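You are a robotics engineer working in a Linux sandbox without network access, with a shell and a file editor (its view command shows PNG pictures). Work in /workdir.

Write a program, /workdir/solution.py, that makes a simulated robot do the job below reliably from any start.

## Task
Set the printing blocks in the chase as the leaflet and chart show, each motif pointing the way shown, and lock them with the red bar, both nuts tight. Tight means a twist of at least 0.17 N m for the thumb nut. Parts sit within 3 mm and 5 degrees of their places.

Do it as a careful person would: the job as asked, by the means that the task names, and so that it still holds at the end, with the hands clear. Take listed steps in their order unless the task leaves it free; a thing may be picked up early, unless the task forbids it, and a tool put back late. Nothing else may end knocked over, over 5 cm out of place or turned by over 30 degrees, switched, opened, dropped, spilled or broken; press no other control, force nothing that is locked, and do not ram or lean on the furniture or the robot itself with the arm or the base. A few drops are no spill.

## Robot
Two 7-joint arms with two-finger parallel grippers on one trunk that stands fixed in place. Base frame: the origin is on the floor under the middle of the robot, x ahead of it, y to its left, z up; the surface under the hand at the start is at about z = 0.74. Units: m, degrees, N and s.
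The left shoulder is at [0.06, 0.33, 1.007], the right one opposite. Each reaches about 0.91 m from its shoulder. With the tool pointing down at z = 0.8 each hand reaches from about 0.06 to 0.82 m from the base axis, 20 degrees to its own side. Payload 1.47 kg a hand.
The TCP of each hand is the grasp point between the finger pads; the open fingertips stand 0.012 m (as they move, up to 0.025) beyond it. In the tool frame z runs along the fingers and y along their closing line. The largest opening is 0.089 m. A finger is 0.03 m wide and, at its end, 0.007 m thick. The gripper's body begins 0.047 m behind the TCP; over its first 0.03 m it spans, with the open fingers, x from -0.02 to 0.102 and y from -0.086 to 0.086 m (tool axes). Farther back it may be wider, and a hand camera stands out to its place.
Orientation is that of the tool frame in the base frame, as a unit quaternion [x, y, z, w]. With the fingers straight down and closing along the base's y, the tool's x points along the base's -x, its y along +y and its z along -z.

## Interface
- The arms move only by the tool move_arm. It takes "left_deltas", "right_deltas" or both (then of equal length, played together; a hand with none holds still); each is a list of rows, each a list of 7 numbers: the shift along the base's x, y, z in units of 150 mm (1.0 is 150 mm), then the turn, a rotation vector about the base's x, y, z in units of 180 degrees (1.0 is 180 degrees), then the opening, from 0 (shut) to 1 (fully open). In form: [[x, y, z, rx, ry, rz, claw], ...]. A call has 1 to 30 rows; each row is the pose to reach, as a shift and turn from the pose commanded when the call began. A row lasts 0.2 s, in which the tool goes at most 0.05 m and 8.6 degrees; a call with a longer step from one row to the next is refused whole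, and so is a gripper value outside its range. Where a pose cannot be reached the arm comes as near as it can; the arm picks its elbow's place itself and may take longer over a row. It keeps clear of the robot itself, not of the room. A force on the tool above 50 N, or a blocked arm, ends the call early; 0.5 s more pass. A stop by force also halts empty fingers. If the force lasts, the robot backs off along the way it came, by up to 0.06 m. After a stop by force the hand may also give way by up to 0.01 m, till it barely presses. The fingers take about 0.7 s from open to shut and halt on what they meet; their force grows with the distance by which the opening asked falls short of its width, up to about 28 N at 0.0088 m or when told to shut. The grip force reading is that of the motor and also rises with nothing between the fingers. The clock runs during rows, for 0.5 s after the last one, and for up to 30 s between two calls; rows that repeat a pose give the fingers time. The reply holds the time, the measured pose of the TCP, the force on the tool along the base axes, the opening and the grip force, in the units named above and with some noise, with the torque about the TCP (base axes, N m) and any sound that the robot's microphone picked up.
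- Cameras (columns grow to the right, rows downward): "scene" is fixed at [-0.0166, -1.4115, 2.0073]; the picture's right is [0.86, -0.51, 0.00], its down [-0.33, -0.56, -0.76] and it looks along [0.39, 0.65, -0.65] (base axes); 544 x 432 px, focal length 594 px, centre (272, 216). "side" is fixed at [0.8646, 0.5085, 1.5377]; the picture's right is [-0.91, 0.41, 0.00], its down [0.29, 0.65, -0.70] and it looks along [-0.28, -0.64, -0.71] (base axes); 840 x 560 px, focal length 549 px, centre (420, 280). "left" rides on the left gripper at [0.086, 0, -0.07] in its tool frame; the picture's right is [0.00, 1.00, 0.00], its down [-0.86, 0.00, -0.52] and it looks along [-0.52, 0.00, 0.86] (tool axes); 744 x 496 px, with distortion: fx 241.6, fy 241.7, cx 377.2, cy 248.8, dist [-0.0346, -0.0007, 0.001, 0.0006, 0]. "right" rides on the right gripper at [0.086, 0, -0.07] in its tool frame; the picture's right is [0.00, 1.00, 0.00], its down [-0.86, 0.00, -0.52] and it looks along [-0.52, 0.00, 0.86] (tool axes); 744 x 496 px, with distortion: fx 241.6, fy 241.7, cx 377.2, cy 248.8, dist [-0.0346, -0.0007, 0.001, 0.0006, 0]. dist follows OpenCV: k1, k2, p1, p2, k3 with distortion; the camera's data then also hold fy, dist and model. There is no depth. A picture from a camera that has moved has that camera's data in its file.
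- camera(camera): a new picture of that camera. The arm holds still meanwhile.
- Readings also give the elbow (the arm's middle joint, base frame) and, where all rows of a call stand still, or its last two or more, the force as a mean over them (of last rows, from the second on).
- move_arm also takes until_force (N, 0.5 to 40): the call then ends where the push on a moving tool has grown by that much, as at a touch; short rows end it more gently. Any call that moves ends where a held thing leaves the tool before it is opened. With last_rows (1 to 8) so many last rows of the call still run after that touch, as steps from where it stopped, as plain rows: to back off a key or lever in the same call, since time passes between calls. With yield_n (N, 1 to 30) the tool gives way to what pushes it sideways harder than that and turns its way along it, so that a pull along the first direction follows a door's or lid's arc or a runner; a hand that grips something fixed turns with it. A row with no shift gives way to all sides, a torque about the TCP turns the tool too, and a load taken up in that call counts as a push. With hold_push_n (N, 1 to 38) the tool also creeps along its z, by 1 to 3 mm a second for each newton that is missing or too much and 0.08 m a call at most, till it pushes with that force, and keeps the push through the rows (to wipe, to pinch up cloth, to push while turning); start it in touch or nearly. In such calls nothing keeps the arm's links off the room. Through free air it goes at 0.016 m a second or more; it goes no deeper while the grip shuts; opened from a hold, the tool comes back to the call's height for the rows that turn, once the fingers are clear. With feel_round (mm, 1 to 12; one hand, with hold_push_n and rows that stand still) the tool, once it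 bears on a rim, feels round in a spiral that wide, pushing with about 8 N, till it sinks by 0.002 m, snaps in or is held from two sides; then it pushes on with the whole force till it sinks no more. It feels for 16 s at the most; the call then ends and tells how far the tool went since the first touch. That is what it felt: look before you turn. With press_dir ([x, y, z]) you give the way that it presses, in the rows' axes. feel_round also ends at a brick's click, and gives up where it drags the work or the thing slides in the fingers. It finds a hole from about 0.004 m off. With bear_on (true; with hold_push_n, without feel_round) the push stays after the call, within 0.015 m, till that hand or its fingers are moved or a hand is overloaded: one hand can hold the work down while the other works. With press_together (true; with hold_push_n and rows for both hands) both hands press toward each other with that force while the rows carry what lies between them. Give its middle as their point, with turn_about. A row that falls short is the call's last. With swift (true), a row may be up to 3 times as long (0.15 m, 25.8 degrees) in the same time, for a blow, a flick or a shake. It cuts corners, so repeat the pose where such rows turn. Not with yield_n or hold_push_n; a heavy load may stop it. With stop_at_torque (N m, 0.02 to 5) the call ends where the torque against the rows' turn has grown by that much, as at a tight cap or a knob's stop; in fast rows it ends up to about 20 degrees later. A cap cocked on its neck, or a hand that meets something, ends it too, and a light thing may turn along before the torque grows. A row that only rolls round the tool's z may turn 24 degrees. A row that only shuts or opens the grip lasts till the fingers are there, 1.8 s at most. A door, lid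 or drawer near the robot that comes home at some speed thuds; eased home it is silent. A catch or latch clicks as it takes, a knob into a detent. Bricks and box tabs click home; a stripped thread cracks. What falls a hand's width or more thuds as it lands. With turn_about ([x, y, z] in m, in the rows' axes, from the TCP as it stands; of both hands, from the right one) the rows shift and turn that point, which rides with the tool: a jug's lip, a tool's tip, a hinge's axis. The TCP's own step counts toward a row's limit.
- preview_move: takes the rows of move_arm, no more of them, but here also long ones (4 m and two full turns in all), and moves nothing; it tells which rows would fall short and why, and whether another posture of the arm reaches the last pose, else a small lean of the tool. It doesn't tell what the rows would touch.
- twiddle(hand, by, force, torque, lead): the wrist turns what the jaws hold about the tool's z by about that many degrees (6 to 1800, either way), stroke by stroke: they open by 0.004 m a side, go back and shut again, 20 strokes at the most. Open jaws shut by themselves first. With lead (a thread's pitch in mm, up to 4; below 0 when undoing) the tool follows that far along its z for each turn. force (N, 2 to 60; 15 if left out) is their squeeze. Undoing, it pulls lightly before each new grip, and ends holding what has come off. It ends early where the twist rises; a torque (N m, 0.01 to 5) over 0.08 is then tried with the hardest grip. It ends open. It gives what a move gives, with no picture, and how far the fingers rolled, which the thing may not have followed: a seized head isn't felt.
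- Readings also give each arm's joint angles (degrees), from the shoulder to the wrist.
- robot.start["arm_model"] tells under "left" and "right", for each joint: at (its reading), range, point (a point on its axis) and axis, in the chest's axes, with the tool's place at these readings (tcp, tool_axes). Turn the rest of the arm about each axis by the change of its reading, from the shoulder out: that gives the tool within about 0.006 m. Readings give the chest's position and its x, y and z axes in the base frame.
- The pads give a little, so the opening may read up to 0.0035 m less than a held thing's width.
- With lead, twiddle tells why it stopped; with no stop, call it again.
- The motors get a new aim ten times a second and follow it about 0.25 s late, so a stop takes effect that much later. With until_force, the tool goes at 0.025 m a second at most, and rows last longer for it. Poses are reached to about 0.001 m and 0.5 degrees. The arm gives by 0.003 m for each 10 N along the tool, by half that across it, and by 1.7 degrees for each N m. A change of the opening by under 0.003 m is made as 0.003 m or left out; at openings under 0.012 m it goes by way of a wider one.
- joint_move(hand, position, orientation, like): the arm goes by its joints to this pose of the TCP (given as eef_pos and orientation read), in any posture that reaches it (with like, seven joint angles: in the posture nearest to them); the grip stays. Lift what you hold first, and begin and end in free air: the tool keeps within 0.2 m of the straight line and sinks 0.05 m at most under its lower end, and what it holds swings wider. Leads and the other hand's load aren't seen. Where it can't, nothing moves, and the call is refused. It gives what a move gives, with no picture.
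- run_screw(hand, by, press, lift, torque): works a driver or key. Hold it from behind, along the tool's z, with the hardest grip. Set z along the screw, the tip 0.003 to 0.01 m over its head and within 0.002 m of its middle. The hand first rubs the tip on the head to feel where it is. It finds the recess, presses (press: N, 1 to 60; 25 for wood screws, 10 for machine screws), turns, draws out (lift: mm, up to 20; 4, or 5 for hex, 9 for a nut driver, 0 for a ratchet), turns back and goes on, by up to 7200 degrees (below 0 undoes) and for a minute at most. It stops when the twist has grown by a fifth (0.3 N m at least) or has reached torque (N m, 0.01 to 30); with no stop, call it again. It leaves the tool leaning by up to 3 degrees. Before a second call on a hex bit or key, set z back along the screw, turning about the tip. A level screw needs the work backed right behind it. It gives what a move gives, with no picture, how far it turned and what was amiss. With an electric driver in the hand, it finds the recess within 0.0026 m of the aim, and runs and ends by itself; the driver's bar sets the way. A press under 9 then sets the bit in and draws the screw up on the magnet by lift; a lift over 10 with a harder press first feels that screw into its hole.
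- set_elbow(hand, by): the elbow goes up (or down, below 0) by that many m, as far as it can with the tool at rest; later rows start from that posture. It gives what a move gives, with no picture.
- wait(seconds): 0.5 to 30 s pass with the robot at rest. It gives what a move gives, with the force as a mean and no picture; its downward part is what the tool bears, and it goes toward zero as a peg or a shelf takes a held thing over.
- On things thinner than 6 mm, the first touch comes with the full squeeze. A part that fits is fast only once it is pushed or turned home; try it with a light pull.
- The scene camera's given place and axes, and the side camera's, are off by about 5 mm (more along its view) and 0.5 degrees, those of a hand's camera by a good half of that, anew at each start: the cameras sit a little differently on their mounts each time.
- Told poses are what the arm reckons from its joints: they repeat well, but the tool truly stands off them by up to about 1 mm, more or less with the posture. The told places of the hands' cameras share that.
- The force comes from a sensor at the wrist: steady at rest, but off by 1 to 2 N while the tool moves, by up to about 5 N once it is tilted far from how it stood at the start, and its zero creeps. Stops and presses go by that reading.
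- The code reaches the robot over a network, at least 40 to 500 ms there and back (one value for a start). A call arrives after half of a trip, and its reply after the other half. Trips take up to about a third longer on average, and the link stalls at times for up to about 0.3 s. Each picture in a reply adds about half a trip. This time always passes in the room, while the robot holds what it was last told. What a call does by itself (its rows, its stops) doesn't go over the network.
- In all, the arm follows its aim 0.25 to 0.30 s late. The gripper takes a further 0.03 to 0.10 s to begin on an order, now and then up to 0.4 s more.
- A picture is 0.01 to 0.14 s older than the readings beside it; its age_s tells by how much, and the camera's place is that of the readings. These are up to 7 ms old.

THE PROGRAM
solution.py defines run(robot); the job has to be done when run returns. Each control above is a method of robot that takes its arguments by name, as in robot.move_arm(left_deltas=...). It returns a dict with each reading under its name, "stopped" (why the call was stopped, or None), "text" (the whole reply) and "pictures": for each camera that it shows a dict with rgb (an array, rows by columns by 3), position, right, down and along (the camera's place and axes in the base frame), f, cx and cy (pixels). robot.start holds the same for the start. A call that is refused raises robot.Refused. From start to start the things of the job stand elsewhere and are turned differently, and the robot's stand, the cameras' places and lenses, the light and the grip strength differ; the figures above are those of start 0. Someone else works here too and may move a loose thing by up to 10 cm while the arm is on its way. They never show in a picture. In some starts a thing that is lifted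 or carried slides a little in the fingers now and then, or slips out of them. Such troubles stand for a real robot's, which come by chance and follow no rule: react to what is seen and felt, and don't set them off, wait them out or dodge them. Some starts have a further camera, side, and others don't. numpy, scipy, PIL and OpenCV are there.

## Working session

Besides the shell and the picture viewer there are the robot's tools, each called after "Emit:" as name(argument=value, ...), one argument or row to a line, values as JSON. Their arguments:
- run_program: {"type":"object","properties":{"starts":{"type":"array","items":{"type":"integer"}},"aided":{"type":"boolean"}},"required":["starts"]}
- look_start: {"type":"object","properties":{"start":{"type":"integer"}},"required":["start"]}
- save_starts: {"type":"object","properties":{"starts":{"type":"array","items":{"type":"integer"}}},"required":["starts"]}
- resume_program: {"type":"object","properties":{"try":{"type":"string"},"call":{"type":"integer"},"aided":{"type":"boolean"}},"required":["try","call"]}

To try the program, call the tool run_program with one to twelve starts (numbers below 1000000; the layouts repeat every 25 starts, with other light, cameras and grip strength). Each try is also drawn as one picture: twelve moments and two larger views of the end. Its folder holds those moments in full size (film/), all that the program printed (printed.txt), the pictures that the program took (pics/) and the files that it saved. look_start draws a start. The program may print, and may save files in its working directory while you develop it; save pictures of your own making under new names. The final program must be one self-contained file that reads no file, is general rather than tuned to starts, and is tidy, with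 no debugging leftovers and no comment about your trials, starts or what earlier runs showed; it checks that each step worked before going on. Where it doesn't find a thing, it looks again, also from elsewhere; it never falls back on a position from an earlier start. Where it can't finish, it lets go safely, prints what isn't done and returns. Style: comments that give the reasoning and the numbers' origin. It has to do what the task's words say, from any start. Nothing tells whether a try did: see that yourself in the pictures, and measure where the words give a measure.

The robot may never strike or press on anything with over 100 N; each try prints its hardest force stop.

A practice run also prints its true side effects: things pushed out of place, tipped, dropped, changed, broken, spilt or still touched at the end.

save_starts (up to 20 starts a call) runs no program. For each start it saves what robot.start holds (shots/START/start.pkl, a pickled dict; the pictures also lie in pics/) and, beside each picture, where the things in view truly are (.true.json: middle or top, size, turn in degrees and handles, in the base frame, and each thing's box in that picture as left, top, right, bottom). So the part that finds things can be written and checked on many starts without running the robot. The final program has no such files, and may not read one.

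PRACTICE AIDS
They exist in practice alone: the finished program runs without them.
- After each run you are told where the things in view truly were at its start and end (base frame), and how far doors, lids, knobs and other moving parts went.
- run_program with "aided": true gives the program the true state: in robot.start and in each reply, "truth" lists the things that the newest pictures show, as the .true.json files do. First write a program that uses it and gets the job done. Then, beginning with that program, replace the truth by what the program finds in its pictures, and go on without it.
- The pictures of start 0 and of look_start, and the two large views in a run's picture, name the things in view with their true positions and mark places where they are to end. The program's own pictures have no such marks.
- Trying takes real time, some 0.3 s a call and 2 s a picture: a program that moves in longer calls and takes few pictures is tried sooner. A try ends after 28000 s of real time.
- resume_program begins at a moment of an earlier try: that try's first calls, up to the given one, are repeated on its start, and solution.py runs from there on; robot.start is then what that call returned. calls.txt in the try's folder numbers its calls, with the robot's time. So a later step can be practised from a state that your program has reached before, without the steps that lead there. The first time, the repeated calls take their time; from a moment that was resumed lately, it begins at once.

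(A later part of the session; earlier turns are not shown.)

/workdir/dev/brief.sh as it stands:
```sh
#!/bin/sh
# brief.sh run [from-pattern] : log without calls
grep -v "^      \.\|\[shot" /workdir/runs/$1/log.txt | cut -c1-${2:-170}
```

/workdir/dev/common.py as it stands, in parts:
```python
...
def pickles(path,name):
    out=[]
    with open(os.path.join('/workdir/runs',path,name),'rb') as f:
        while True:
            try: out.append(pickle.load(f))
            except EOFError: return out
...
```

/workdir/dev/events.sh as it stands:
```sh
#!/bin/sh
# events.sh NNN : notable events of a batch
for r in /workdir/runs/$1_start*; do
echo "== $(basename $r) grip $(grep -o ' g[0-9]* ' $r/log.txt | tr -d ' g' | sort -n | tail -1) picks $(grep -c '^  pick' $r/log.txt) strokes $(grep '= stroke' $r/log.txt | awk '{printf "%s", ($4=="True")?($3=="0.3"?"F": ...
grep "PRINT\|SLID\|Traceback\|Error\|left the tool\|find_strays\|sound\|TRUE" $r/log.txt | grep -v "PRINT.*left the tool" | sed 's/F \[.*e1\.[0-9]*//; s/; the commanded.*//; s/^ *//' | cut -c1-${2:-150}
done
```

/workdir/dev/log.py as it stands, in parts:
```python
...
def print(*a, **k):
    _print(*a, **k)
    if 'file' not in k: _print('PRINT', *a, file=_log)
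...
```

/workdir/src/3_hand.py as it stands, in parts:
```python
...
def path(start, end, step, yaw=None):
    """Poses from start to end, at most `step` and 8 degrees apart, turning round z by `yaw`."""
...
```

Emit:
run_program(
  starts=[32,33,34,35],
  aided=true,
)

```text
start 32: the program ran to its end; ended at 2870 s after 1242 calls; force stops 0; side effects: none; picture: runs/020_start32/film.png
truly, at the start (base frame, m): flower block middle [0.416, 0.193, 0.752], turned -154.0 degrees; leaf block middle [0.702, 0.006, 0.752], turned 123.0 degrees; tulip block middle [0.68, -0.633, 0.752], turned -98.0 degrees; half spacer middle [0.534, 0.032, 0.748], turned 179.0 degrees; tulip block middle [0.486, 0.118, 0.752], turned 3.0 degrees; flower block middle [0.663, -0.397, 0.752], turned -161.0 degrees; leaf block middle [0.435, -0.115, 0.752], turned -4.0 degrees; flower block middle [0.686, -0.566, 0.752], turned 78.0 degrees; leaf block middle [0.767, -0.497, 0.752], turned -131.0 degrees; tulip block middle [0.789, 0.01, 0.752], turned 89.0 degrees; half spacer middle [0.627, -0.525, 0.748], turned -51.0 degrees; tulip block middle [0.457, -0.267, 0.752], turned 109.0 degrees; flower block middle [0.354, -0.217, 0.752], turned -140.0 degrees; leaf block middle [0.353, -0.039, 0.752], turned 11.0 degrees; locking bar middle [0.798, -0.168, 0.751], turned -84.0 degrees; thumb nut middle [0.591, 0.214, 0.746], turned 48.0 degrees
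truly, at the end (base frame, m): flower block middle [0.68, -0.106, 0.76], turned 180.0 degrees; leaf block middle [0.58, -0.169, 0.76], turned 90.0 degrees; tulip block middle [0.6, -0.23, 0.76], turned -90.0 degrees; half spacer middle [0.69, -0.168, 0.756], turned -90.0 degrees; tulip block middle [0.599, -0.107, 0.76], turned -91.0 degrees; flower block middle [0.68, -0.23, 0.76], turned 180.0 degrees; leaf block middle [0.64, -0.23, 0.76], turned -90.0 degrees; flower block middle [0.62, -0.292, 0.76], turned 90.0 degrees; leaf block middle [0.58, -0.293, 0.76], turned 90.0 degrees; tulip block middle [0.66, -0.292, 0.76], turned 90.0 degrees; half spacer middle [0.69, -0.292, 0.756], turned -90.0 degrees; tulip block middle [0.66, -0.168, 0.76], turned 90.0 degrees; flower block middle [0.62, -0.168, 0.76], turned -180.0 degrees; leaf block middle [0.64, -0.106, 0.76], turned -90.0 degrees; locking bar middle [0.543, -0.2, 0.759], turned -90.0 degrees; thumb nut middle [0.522, -0.115, 0.764], turned -66.0 degrees
the spacer of column 4: FORCED DROP of a spacer
the spacer of column 4: the spacer on its edge isn't where it was
the spacer of column 4: the spacer on its edge isn't where it was
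the spacer of column 4: the spacer on its edge isn't where it was
the spacer of column 4: the spacer on its edge isn't where it was
the spacer of column 4: the spacer on its edge isn't where it was
the spacer of column 4: the spacer on its edge isn't where it was
the spacer of column 4: the spacer on its edge isn't where it was
the spacer of column 4: the spacer on its edge isn't where it was
the spacer of column 4: the spacer on its edge isn't where it was
the tulip of column 2: FORCED DROP of a tulip
the tulip of column 2: FORCED DROP of a tulip
the leaf of column 2: stopped in row 5 (right hand): the held thing left the tool; the commanded pose is now the measured one
the leaf of column 2: FORCED DROP of a leaf
the flower of column 3: FORCED DROP of a flower
the leaf of column 4: FORCED DROP of a leaf
the bar: FORCED DROP of a bar
Done.

start 33: the program ran to its end; ended at 1507 s after 733 calls; force stops 0; side effects: none; picture: runs/020_start33/film.png
truly, at the start (base frame, m): flower block middle [0.647, 0.367, 0.752], turned 137.0 degrees; leaf block middle [0.73, 0.152, 0.752], turned -81.0 degrees; tulip block middle [0.405, -0.07, 0.752], turned -40.0 degrees; half spacer middle [0.58, 0.278, 0.748], turned 79.0 degrees; tulip block middle [0.687, 0.441, 0.752], turned -75.0 degrees; flower block middle [0.692, -0.266, 0.752], turned -35.0 degrees; leaf block middle [0.459, 0.344, 0.752], turned 19.0 degrees; flower block middle [0.819, -0.333, 0.752], turned 27.0 degrees; leaf block middle [0.37, -0.205, 0.752], turned -21.0 degrees; tulip block middle [0.456, 0.078, 0.752], turned -39.0 degrees; half spacer middle [0.532, -0.301, 0.748], turned -25.0 degrees; tulip block middle [0.602, -0.406, 0.752], turned 0.0 degrees; flower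 block middle [0.513, -0.176, 0.752], turned -28.0 degrees; leaf block middle [0.774, 0.223, 0.752], turned 44.0 degrees; locking bar middle [0.771, -0.003, 0.751], turned -93.0 degrees; thumb nut middle [0.514, 0.151, 0.746], turned -121.0 degrees
truly, at the end (base frame, m): flower block middle [0.68, 0.093, 0.76], turned 90.0 degrees; leaf block middle [0.64, -0.031, 0.76], turned -90.0 degrees; tulip block middle [0.66, 0.031, 0.76], turned 90.0 degrees; half spacer middle [0.69, 0.031, 0.756], turned -90.0 degrees; tulip block middle [0.6, -0.031, 0.76], turned -90.0 degrees; flower block middle [0.68, -0.03, 0.76], turned 0.0 degrees; leaf block middle [0.64, 0.093, 0.76], turned -90.0 degrees; flower block middle [0.62, -0.093, 0.76], turned 0.0 degrees; leaf block middle [0.58, 0.031, 0.76], turned 90.0 degrees; tulip block middle [0.6, 0.094, 0.76], turned -90.0 degrees; half spacer middle [0.69, -0.093, 0.756], turned 90.0 degrees; tulip block middle [0.66, -0.093, 0.76], turned 90.0 degrees; flower block middle [0.62, 0.031, 0.76], turned 0.0 degrees; leaf block middle [0.58, -0.093, 0.76], turned 90.0 degrees; locking bar middle [0.542, 0.0, 0.759], turned -90.0 degrees; thumb nut middle [0.522, 0.085, 0.764], turned -118.0 degrees
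the tulip of column 1: FORCED DROP of a tulip
the tulip of column 1: stopped in row 5 (left hand): the held thing left the tool; the commanded pose is now the measured one
the leaf of column 2: FORCED DROP of a leaf
the bar: stopped in row 10 (left hand): the held thing left the tool; the commanded pose is now the measured one
the left nut: FORCED DROP of a nut
the right nut: FORCED DROP of a nut
Done.

start 34: the program ran to its end; ended at 1323 s after 658 calls; force stops 0; side effects: none; picture: runs/020_start34/film.png
truly, at the start (base frame, m): flower block middle [0.574, 0.265, 0.752], turned 133.0 degrees; leaf block middle [0.369, 0.077, 0.752], turned -66.0 degrees; tulip block middle [0.813, -0.279, 0.752], turned -100.0 degrees; half spacer middle [0.506, 0.217, 0.748], turned -14.0 degrees; tulip block middle [0.664, 0.136, 0.752], turned 93.0 degrees; flower block middle [0.577, -0.561, 0.752], turned 1.0 degrees; leaf block middle [0.717, 0.264, 0.752], turned -104.0 degrees; flower block middle [0.625, -0.313, 0.752], turned -7.0 degrees; leaf block middle [0.506, -0.338, 0.752], turned -23.0 degrees; tulip block middle [0.687, 0.198, 0.752], turned -95.0 degrees; half spacer middle [0.389, -0.332, 0.748], turned 38.0 degrees; tulip block middle [0.416, -0.222, 0.752], turned -133.0 degrees; flower block middle [0.733, -0.268, 0.752], turned 132.0 degrees; leaf block middle [0.465, -0.092, 0.752], turned 72.0 degrees; locking bar middle [0.801, -0.092, 0.751], turned -95.0 degrees; thumb nut middle [0.513, 0.139, 0.746], turned -124.0 degrees
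truly, at the end (base frame, m): flower block middle [0.68, -0.007, 0.76], turned -180.0 degrees; leaf block middle [0.64, -0.131, 0.76], turned -90.0 degrees; tulip block middle [0.66, -0.193, 0.76], turned 90.0 degrees; half spacer middle [0.69, -0.069, 0.756], turned 90.0 degrees; tulip block middle [0.66, -0.069, 0.76], turned 90.0 degrees; flower block middle [0.62, -0.193, 0.76], turned -90.0 degrees; leaf block middle [0.64, -0.007, 0.76], turned -90.0 degrees; flower block middle [0.68, -0.131, 0.76], turned 0.0 degrees; leaf block middle [0.58, -0.193, 0.76], turned 90.0 degrees; tulip block middle [0.6, -0.007, 0.76], turned -90.0 degrees; half spacer middle [0.69, -0.193, 0.756], turned 90.0 degrees; tulip block middle [0.6, -0.131, 0.76], turned -90.0 degrees; flower block middle [0.62, -0.069, 0.76], turned 90.0 degrees; leaf block middle [0.58, -0.069, 0.76], turned 90.0 degrees; locking bar middle [0.543, -0.1, 0.759], turned -90.0 degrees; thumb nut middle [0.522, -0.015, 0.764], turned -130.0 degrees
the leaf of column 2: FORCED DROP of a leaf
the flower of column 4: FORCED DROP of a flower
the flower of column 4: FORCED DROP of a flower
Done.

start 35: the program ran to its end; ended at 2169 s after 1390 calls; force stops 0; side effects: none; picture: runs/020_start35/film.png
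truly, at the start (base frame, m): flower block middle [0.758, 0.256, 0.752], turned -47.0 degrees; leaf block middle [0.686, 0.191, 0.752], turned 16.0 degrees; tulip block middle [0.348, -0.329, 0.752], turned -15.0 degrees; half spacer middle [0.616, 0.29, 0.748], turned 101.0 degrees; tulip block middle [0.707, 0.465, 0.752], turned -155.0 degrees; flower block middle [0.568, -0.183, 0.752], turned -24.0 degrees; leaf block middle [0.747, 0.107, 0.752], turned 174.0 degrees; flower block middle [0.343, -0.165, 0.752], turned -52.0 degrees; leaf block middle [0.811, -0.309, 0.752], turned 12.0 degrees; tulip block middle [0.352, 0.32, 0.752], turned -86.0 degrees; half spacer middle [0.539, -0.407, 0.748], turned 87.0 degrees; tulip block middle [0.475, -0.103, 0.752], turned 116.0 degrees; flower block middle [0.652, -0.262, 0.752], turned 102.0 degrees; leaf block middle [0.453, 0.127, 0.752], turned 30.0 degrees; locking bar middle [0.78, -0.095, 0.751], turned -79.0 degrees; thumb nut middle [0.581, 0.369, 0.746], turned 146.0 degrees
truly, at the end (base frame, m): flower block middle [0.68, -0.031, 0.76], turned -90.0 degrees; leaf block middle [0.58, 0.031, 0.76], turned 90.0 degrees; tulip block middle [0.66, -0.093, 0.76], turned 90.0 degrees; half spacer middle [0.69, 0.031, 0.756], turned 90.0 degrees; tulip block middle [0.6, 0.093, 0.76], turned -90.0 degrees; flower block middle [0.62, 0.031, 0.76], turned 0.0 degrees; leaf block middle [0.64, -0.031, 0.76], turned -90.0 degrees; flower block middle [0.68, 0.093, 0.76], turned 0.0 degrees; leaf block middle [0.564, -0.093, 0.76], turned 90.0 degrees; tulip block middle [0.6, -0.031, 0.76], turned -90.0 degrees; half spacer middle [0.69, -0.093, 0.756], turned 90.0 degrees; tulip block middle [0.66,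 0.031, 0.76], turned 90.0 degrees; flower block middle [0.62, -0.093, 0.76], turned 90.0 degrees; leaf block middle [0.64, 0.093, 0.76], turned -90.0 degrees; locking bar middle [0.78, -0.095, 0.751], turned -79.0 degrees; thumb nut middle [0.581, 0.369, 0.746], turned 146.0 degrees
the spacer of column 4: FORCED DROP of a spacer
the flower of column 1: FORCED DROP of a flower
the tulip of column 1: FORCED DROP of a tulip
the leaf of column 3: FORCED DROP of a leaf
the leaf of column 4: the fingers met something behind it
the leaf of column 4: the fingers met something behind it
the leaf of column 4: the fingers met something behind it
the leaf of column 4: the fingers met something behind it
the leaf of column 4: the fingers met something behind it
the leaf of column 4: the fingers met something behind it
the leaf of column 4: the fingers met something behind it
the leaf of column 4: the fingers met something behind it
the leaf of column 4: the fingers met something behind it
the leaf of column 4: the fingers met something behind it
the leaf of column 4: the fingers met something behind it
the leaf of column 4: the fingers met something behind it
the leaf of column 4: the fingers met something behind it
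the leaf of column 4: the fingers met something behind it
the leaf of column 4: the fingers met something behind it
Not done: the leaf of column 4; the bar; the left nut; the right nut
```

```bash
cd /workdir; dev/events.sh 020 110 | grep -v "PRINT.*isn't where\|met something behind" | awk '!s[$0]++' | cut -c1-120 | head -90
```

```text
== 020_start32 grip 27 picks 34 strokes .............TfffT.............TfffT
PRINT the spacer of column 4: FORCED DROP of a spacer
= find_strays [] sp(664,-318,755 t3)0.74 fl(355,-217,740 t0)0.71 le(703,7,740 t0)0.74 tu(487,118,740 t0)0.74 f
held flower [115] 0.98 a1.1 z-4.2 c-0.5 SLID
PRINT the tulip of column 2: FORCED DROP of a tulip
TRUE tulip[ 619 -168  768] y154 t20
= find_strays [] tu(623,-167,756 t20)0.90 fl(355,-217,740 t0)0.73 le(703,6,739 t0)0.75 tu(681,-632,740 t0)0.75
= find_strays [] tu(634,-169,748 t1)0.81 tu(681,-633,740 t0)0.74 fl(355,-217,740 t0)0.75 fl(664,-397,740 t0)0.
.629 1534s move r [447.5 -118.4 830.3] h-86.2 o0.0 g18   stopped in row 5 (right hand): the held thing left th
PRINT the leaf of column 2: FORCED DROP of a leaf
TRUE leaf[558 -36 760] y32 t90
PRINT the flower of column 3: FORCED DROP of a flower
= find_strays [] fl(653,-266,756 t1)0.84 tu(681,-633,740 t0)0.75 fl(686,-565,741 t0)0.80 tu(789,11,740 t0)0.81
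held leaf [220] 0.88 a-0.1 z-4.3 c-0.7 SLID
held tulip [223] 0.96 a0.7 z-4.4 c0.0 SLID
PRINT the leaf of column 4: FORCED DROP of a leaf
TRUE leaf[ 574 -300  765] y191 t17
= find_strays [] le(575,-303,753 t15)0.76 nu(591,214,739 t0)0.83 nu(469,-470,740 t0)0.88 ba(778,-169,739 t0)0.
PRINT the bar: FORCED DROP of a bar
= find_strays [] ba(659,-182,770 t0)0.87 nu(591,214,739 t0)0.82 nu(469,-470,740 t0)0.91 2.3s
PRINT Done. 
== 020_start33 grip 29 picks 24 strokes .............TfffT.............TfffT
held leaf [21] 0.95 a0.2 z-3.8 c-0.3 SLID
PRINT the tulip of column 1: FORCED DROP of a tulip
.161 360s move l [635.3 254.7 829.6] h12.5 o0.0 g23   stopped in row 5 (left hand): the held thing left the to
.253 551s move l [367.4 -201.2 830.0] h-110.5 o0.0 g23   stopped in row 1 (left hand): the held thing left the
.423 905s move l [522.5 1.2 830.5] h0.0 o0.0 g23   stopped in row 10 (left hand): the held thing left the tool
= find_strays [] ba(597,2,770 t0)0.83 nu(784,-193,739 t0)0.75 nu(515,152,739 t0)0.82 2.6s
PRINT the left nut: FORCED DROP of a nut
PRINT the right nut: FORCED DROP of a nut
== 020_start34 grip 29 picks 21 strokes .............TFfFT.............TFfFT
= find_strays [] le(511,-80,748 t1)0.82 fl(625,-313,741 t0)0.73 tu(813,-280,741 t0)0.77 nu(584,-391,739 t0)0.7
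PRINT the flower of column 4: FORCED DROP of a flower
TRUE flower[ 604 -261  754] y88 t7
= find_strays ['flower', 'block on its side', 'block on its back'] nu(584,-391,740 t0)0.77 le(507,-338,741 t0)
= find_strays [] fl(606,-261,743 t8)0.77 nu(584,-391,740 t0)0.77 le(507,-338,741 t0)0.80 nu(514,139,740 t0)0.8
TRUE flower[ 607 -195  763] y1 t13
= find_strays [] fl(608,-197,752 t10)0.74 nu(584,-391,740 t0)0.78 le(507,-338,741 t0)0.82 nu(514,139,740 t0)0.
held leaf [105] 0.94 a0.5 z-7.0 c-0.4 SLID
== 020_start35 grip 28 picks 18 strokes 
PRINT the flower of column 1: FORCED DROP of a flower
PRINT the leaf of column 3: FORCED DROP of a leaf
TRUE leaf[601 -18 765] y4 t18
= find_strays [] le(601,-13,754 t19)0.85 fl(652,-262,740 t0)0.64 le(811,-308,740 t0)0.67 tu(348,-328,740 t0)0.
= find_strays [] le(564,-92,749 t2)0.77 nu(624,-343,739 t0)0.74 nu(582,370,740 t0)0.85 ba(761,-98,740 t0)0.88 
= find_strays [] le(564,-92,749 t2)0.76 nu(624,-343,739 t0)0.78 nu(583,370,740 t0)0.80 ba(760,-99,740 t0)0.87 
= find_strays [] le(564,-92,749 t2)0.75 nu(624,-343,739 t0)0.71 nu(582,370,740 t0)0.81 ba(760,-98,740 t0)0.91 
= find_strays [] le(564,-91,749 t2)0.69 nu(624,-343,739 t0)0.79 nu(582,370,740 t0)0.81 ba(760,-99,740 t0)0.91 
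= find_strays [] le(565,-91,749 t2)0.75 nu(624,-343,738 t0)0.77 nu(583,370,740 t0)0.79 ba(760,-99,740 t0)0.89 
= find_strays [] le(565,-91,749 t2)0.75 nu(624,-343,739 t0)0.77 nu(582,370,740 t0)0.83 ba(761,-98,739 t0)0.89 
= find_strays [] le(564,-92,748 t2)0.75 nu(624,-343,739 t0)0.77 nu(583,370,740 t0)0.80 ba(760,-98,740 t0)0.90 
= find_strays [] le(564,-92,749 t2)0.72 nu(624,-343,739 t0)0.76 nu(582,370,740 t0)0.82 ba(760,-99,740 t0)0.89 
= find_strays [] le(564,-92,749 t2)0.77 nu(625,-343,739 t0)0.77 nu(583,370,740 t0)0.82 ba(760,-98,740 t0)0.89 
= find_strays [] le(564,-92,749 t2)0.72 nu(624,-343,739 t0)0.75 nu(583,370,740 t0)0.82 ba(760,-98,740 t0)0.91 
= find_strays [] le(564,-92,749 t2)0.75 nu(624,-343,739 t0)0.73 nu(583,370,740 t0)0.80 ba(761,-99,740 t0)0.88 
= find_strays [] le(564,-92,749 t2)0.72 nu(624,-343,739 t0)0.76 nu(582,370,740 t0)0.84 ba(761,-99,740 t0)0.89 
= find_strays [] le(564,-92,748 t2)0.77 nu(624,-343,739 t0)0.71 nu(582,370,740 t0)0.82 ba(761,-99,740 t0)0.86 
= find_strays [] le(564,-92,748 t2)0.73 nu(624,-343,738 t0)0.77 nu(582,370,740 t0)0.79 ba(761,-99,740 t0)0.84 
PRINT Not done: the leaf of column 4; the bar; the left nut; the right nut
```

```bash
cd /workdir && n=$(grep -n "work_on the leaf of column 4" runs/020_start35/log.txt | head -1 | cut -d: -f1); sed -n "$n,+42p" runs/020_start35/log.txt | cut -c1-200
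```

```text
  work_on the leaf of column 4
   = next_move direct True cost 4.6 right leaf(811.2 -307.8 740.0 y101.8 t0.0) lean 16 width 40 drop (563.8 -92.0 748.0 y179.9 t0.0) 0.3s
  pick leaf(811.2 -307.8 740.0 y101.8 t0.0) 
      .464 850s move r [620.1 -92.7 869.2] h0.1 o48.0 g0 F [0.2, 0.3, -0.6] tz0.000 [22 32  1 89 -1 60 23] e1.23  
      .465 852s join r [709.4 -310.5 869.8] h11.8 o48.0 g0 F [0.4, 0.6, -0.1] tz-0.030 [ 17  31 -19  97  20  38 -24] e1.23  
      .466 855s move r [809.7 -308.5 819.7] h11.8 o48.0 g0 F [0.3, 0.3, 0.3] tz-0.010 [ 10  57 -15  62  21  48 -21] e1.13  
      [shot 107 right call 467 ]
      fit leaf [107] pre 0.90 score 0.90 (811.4 -307.8 739.7 y101.4 t0.0) d [-0.1  1.3 -0.3] [ 0.   0.  -0.4]
      .468 859s move r [810.4 -308.4 774.4] h11.3 o48.0 g0 F [0.4, 0.3, 0.2] tz-0.020 [  9  61 -14  62  21  44 -21] e1.10 uf 
   = descend -0.2 0.0s
      .469 860s move r [810.3 -308.2 774.5] h11.3 o40.0 g28 F [0.3, 0.5, 0.2] tz-0.030 [  9  61 -14  62  21  44 -21] e1.10  
  put_in leaf(811.4 -307.8 739.7 y101.4 t0.0)   the leaf of column 4
      .470 865s move r [564.0 -93.8 827.8] h90.2 o40.0 g28 F [0.2, 0.3, -0.3] tz0.010 [ 16  23   6 113  20  40 -84] e1.26  
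      [shot 108 right call 471 ]
      held leaf [108] 0.77 a-0.2 z-0.9 c-0.0 
      fit chase [108] pre 0.74 score 0.75 (699.9 0.4 738.7 y-0.1 t0.1) d [-1.  -0.5 -1.3] [-0.   0.1  0. ]
      .472 869s move r [564.0 -93.4 782.7] h90.3 o40.0 g28 F [0.3, 0.0, 3.5] tz0.020 [ 15  29   6 113  21  34 -86] e1.24 uf 
   = descend -0.0 0.0s
      .473 870s move r [562.4 -94.1 779.6] h89.8 o47.2 g0 F [0.0, 0.0, 0.8] tz0.020 [ 15  29   6 114  21  34 -86] e1.24  
      .474 872s move r [563.4 -93.3 824.6] h89.7 o48.0 g0 F [0.4, 0.5, 0.1] tz0.010 [ 16  24   6 113  20  39 -84] e1.25  
  settle leaf(563.8 -92.0 748.0 y179.9 t0.0) the leaf of column 4
  offset leaf(563.8 -92.0 748.0 y179.9 t0.0) the leaf of column 4
      [shot 109 right call 475 ]
      fit chase [109] pre 0.74 score 0.80 (699.8 0.5 738.7 y-0.1 t0.1) d [-1.1 -0.4 -1.3] [-0.   0.1  0. ]
      fit leaf [109] pre 1.00 score 0.81 (563.6 -92.5 747.0 y179.8 t0.1) d [-0.9  0.1  0. ] [ 0.   0.  -0.2]
   = offset [-16.1  -0.1] 0.0s
  push_home leaf(564.7 -92.1 748.0 y179.8 t0.0) the leaf of column 4
      .476 873s move r [563.0 -93.7 870.1] h89.8 o0.0 g23 F [0.1, 0.2, -0.8] tz-0.010 [ 15  19   6 112  18  45 -81] e1.27  
      .477 876s join r [518.7 -98.3 870.1] h0.0 o0.0 g22 F [0.5, 0.1, 0.2] tz-0.020 [  2  11  26 124 -16  38  40] e1.28  
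      .478 877s move r [518.0 -97.6 822.3] h0.1 o0.0 g22 F [0.3, 0.6, 0.2] tz-0.020 [  4  17  24 126 -22  32  44] e1.27  
      .479 881s move r [518.5 -98.1 784.5] h0.1 o0.0 g23 F [0.0, 0.0, 0.7] tz0.000 [  7  22  20 126 -27  27  48] e1.26 uf stopped in row 16 (right hand): the force on the tool changed by as much as wa
   = descend 6.8 0.0s
PRINT the leaf of column 4: the fingers met something behind it
  get_clear
      .480 883s move r [518.1 -97.8 785.2] h-0.1 o7.7 g0 F [-0.4, -1.7, 2.9] tz-0.010 [  7  22  20 126 -27  27  49] e1.26  
      .481 884s move r [517.6 -98.0 829.1] h-0.1 o8.0 g0 F [0.4, 0.1, -0.2] tz-0.010 [  4  16  24 126 -21  32  44] e1.28  
  survey
  overview 
      .482 886s move r [517.6 -97.7 869.9] h-0.1 o88.8 g0 F [0.0, 0.5, -0.2] tz-0.020 [  3  11  26 124 -15  38  40] e1.29  
      .483 888s join r [369.6 -420.7 940.0] h0.1 o88.8 g0 F [-0.2, 0.6, 0.1] tz-0.050 [-55 -55  34 164  52  52 -58] e1.21  
      .484 890s move r [370.6 -419.6 940.4] h0.2 o88.8 g0 F [-0.1, 0.5, 0.3] tz-0.040 [-55 -55  34 164  52  52 -57] e1.21  
      [shot 110 right call 485 ]
      .486 892s join r [620.4 -400.4 939.4] h-0.3 o88.8 g0 F [0.1, 0.7, 0.4] tz-0.040 [ 25   7 -33 124  15  26 -19] e1.29  
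```

```bash
cd /workdir && dev/brief.sh 020_start32 900 | grep -A75 "FORCED DROP of a spacer" | grep -v "fit chase" | sed -E 's/ (fl|le|tu|nu|ba)\([^)]*\)[0-9.]+//g' | cut -c1-210 | awk 'NR<45'; python - <<'E'
import sys; sys.path.insert(0,'/workdir/dev')
from common import *
last=None
for n,t in pickles('020_start32','truth.pkl')[:125]:
    s=sorted((x['centre'],x['yaw'],x['tilt']) for x in t if 'spacer' in x['name'] and x['centre'][1]<-.2)
    if s and s!=last: print(n,s); last=s
E
```

```text
PRINT the spacer of column 4: FORCED DROP of a spacer
  get_clear
  survey
  overview 
   = find_loose [] sp edge(684,-606,741 t1)0.45 28.9s
  work_on the spacer of column 4
   = next_move direct False cost 2.5 right spacer on its edge(683.6 -605.6 740.8 y80.2 t0.9) lean 5 width 40 drop (593.2 -400.0 750.5 y0.0 t55.0) 0.5s
  pick spacer on its edge(683.6 -605.6 740.8 y80.2 t0.9) 
      fit spacer on its edge [21] pre 0.58 score 0.48 (685.8 -606.9 741.5 y81.4 t3.5) d [-0.9 -0.9  0.7] [0.7 3.1 1.1]
      fit spacer on its edge [21] pre 0.54 score 0.51 (683.4 -606.8 741.2 y83.9 t3.4) d [-1.2  0.2  0.4] [-2.1  3.2 -1.3]
PRINT the spacer of column 4: the spacer on its edge isn't where it was
  get_clear
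  survey
  overview 
   = find_loose [] sp edge(683,-606,741 t1)0.48 29.7s
  work_on the spacer of column 4
   = next_move direct False cost 4.8 right spacer on its edge(683.2 -605.6 740.9 y80.0 t0.5) lean 5 width 40 drop (593.2 -400.0 750.5 y0.0 t55.0) 2.3s
  pick spacer on its edge(683.2 -605.6 740.9 y80.0 t0.5) 
      fit spacer on its edge [30] pre 0.56 score 0.49 (683.4 -606.8 741.3 y83.8 t3.3) d [-1.1 -0.3  0.5] [-1.8  3.1 -1.2]
      fit spacer on its edge [30] pre 0.52 score 0.49 (683.4 -606.8 741.3 y83.8 t3.3) d [-1.1 -0.3  0.5] [-1.8  3.1 -1.2]
      fit spacer on its edge [30] pre 0.43 score 0.00 (665.1 -483.6 741.4 y80.0 t0.5) d [-0.  0.  0.] [ 0. -0. -0.]
PRINT the spacer of column 4: the spacer on its edge isn't where it was
  get_clear
  survey
  overview 
   = find_loose [] sp edge(684,-606,741 t2)0.42 28.3s
  work_on the spacer of column 4
   = next_move direct False cost 4.4 right spacer on its edge(683.8 -605.7 740.5 y82.1 t1.6) lean 25 width 40 drop (593.2 -400.0 749.3 y0.0 t55.0) 2.5s
  pick spacer on its edge(683.8 -605.7 740.5 y82.1 t1.6) 
      fit spacer on its edge [39] pre 0.42 score 0.00 (639.1 -498.6 738.9 y77.1 t1.6) d [0. 0. 0.] [-0. -0.  0.]
PRINT the spacer of column 4: the spacer on its edge isn't where it was
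  get_clear
  survey
  overview 
   = find_loose [] sp edge(684,-605,741 t1)0.43 28.0s
  work_on the spacer of column 4
   = next_move direct False cost 6.1 right spacer on its edge(683.8 -605.3 741.3 y81.8 t1.4) lean 35 width 40 drop (431.8 -350.0 746.1 y180.0 t55.0) 5.1s
  pick spacer on its edge(683.8 -605.3 741.3 y81.8 t1.4) 
PRINT the spacer of column 4: the spacer on its edge isn't where it was
  get_clear
  survey
  overview 
   = find_loose [] sp edge(684,-606,741 t1)0.45 27.7s
  work_on the spacer of column 4
0 [([0.627, -0.525, 0.748], -51.0, 0)]
13 [([0.663, -0.318, 0.764], 80.0, 0)]
107 [([0.674, -0.291, 0.801], -90.0, 2)]
108 [([0.674, -0.292, 0.756], -90.0, 0)]
109 [([0.69, -0.292, 0.756], -90.0, 0)]
```

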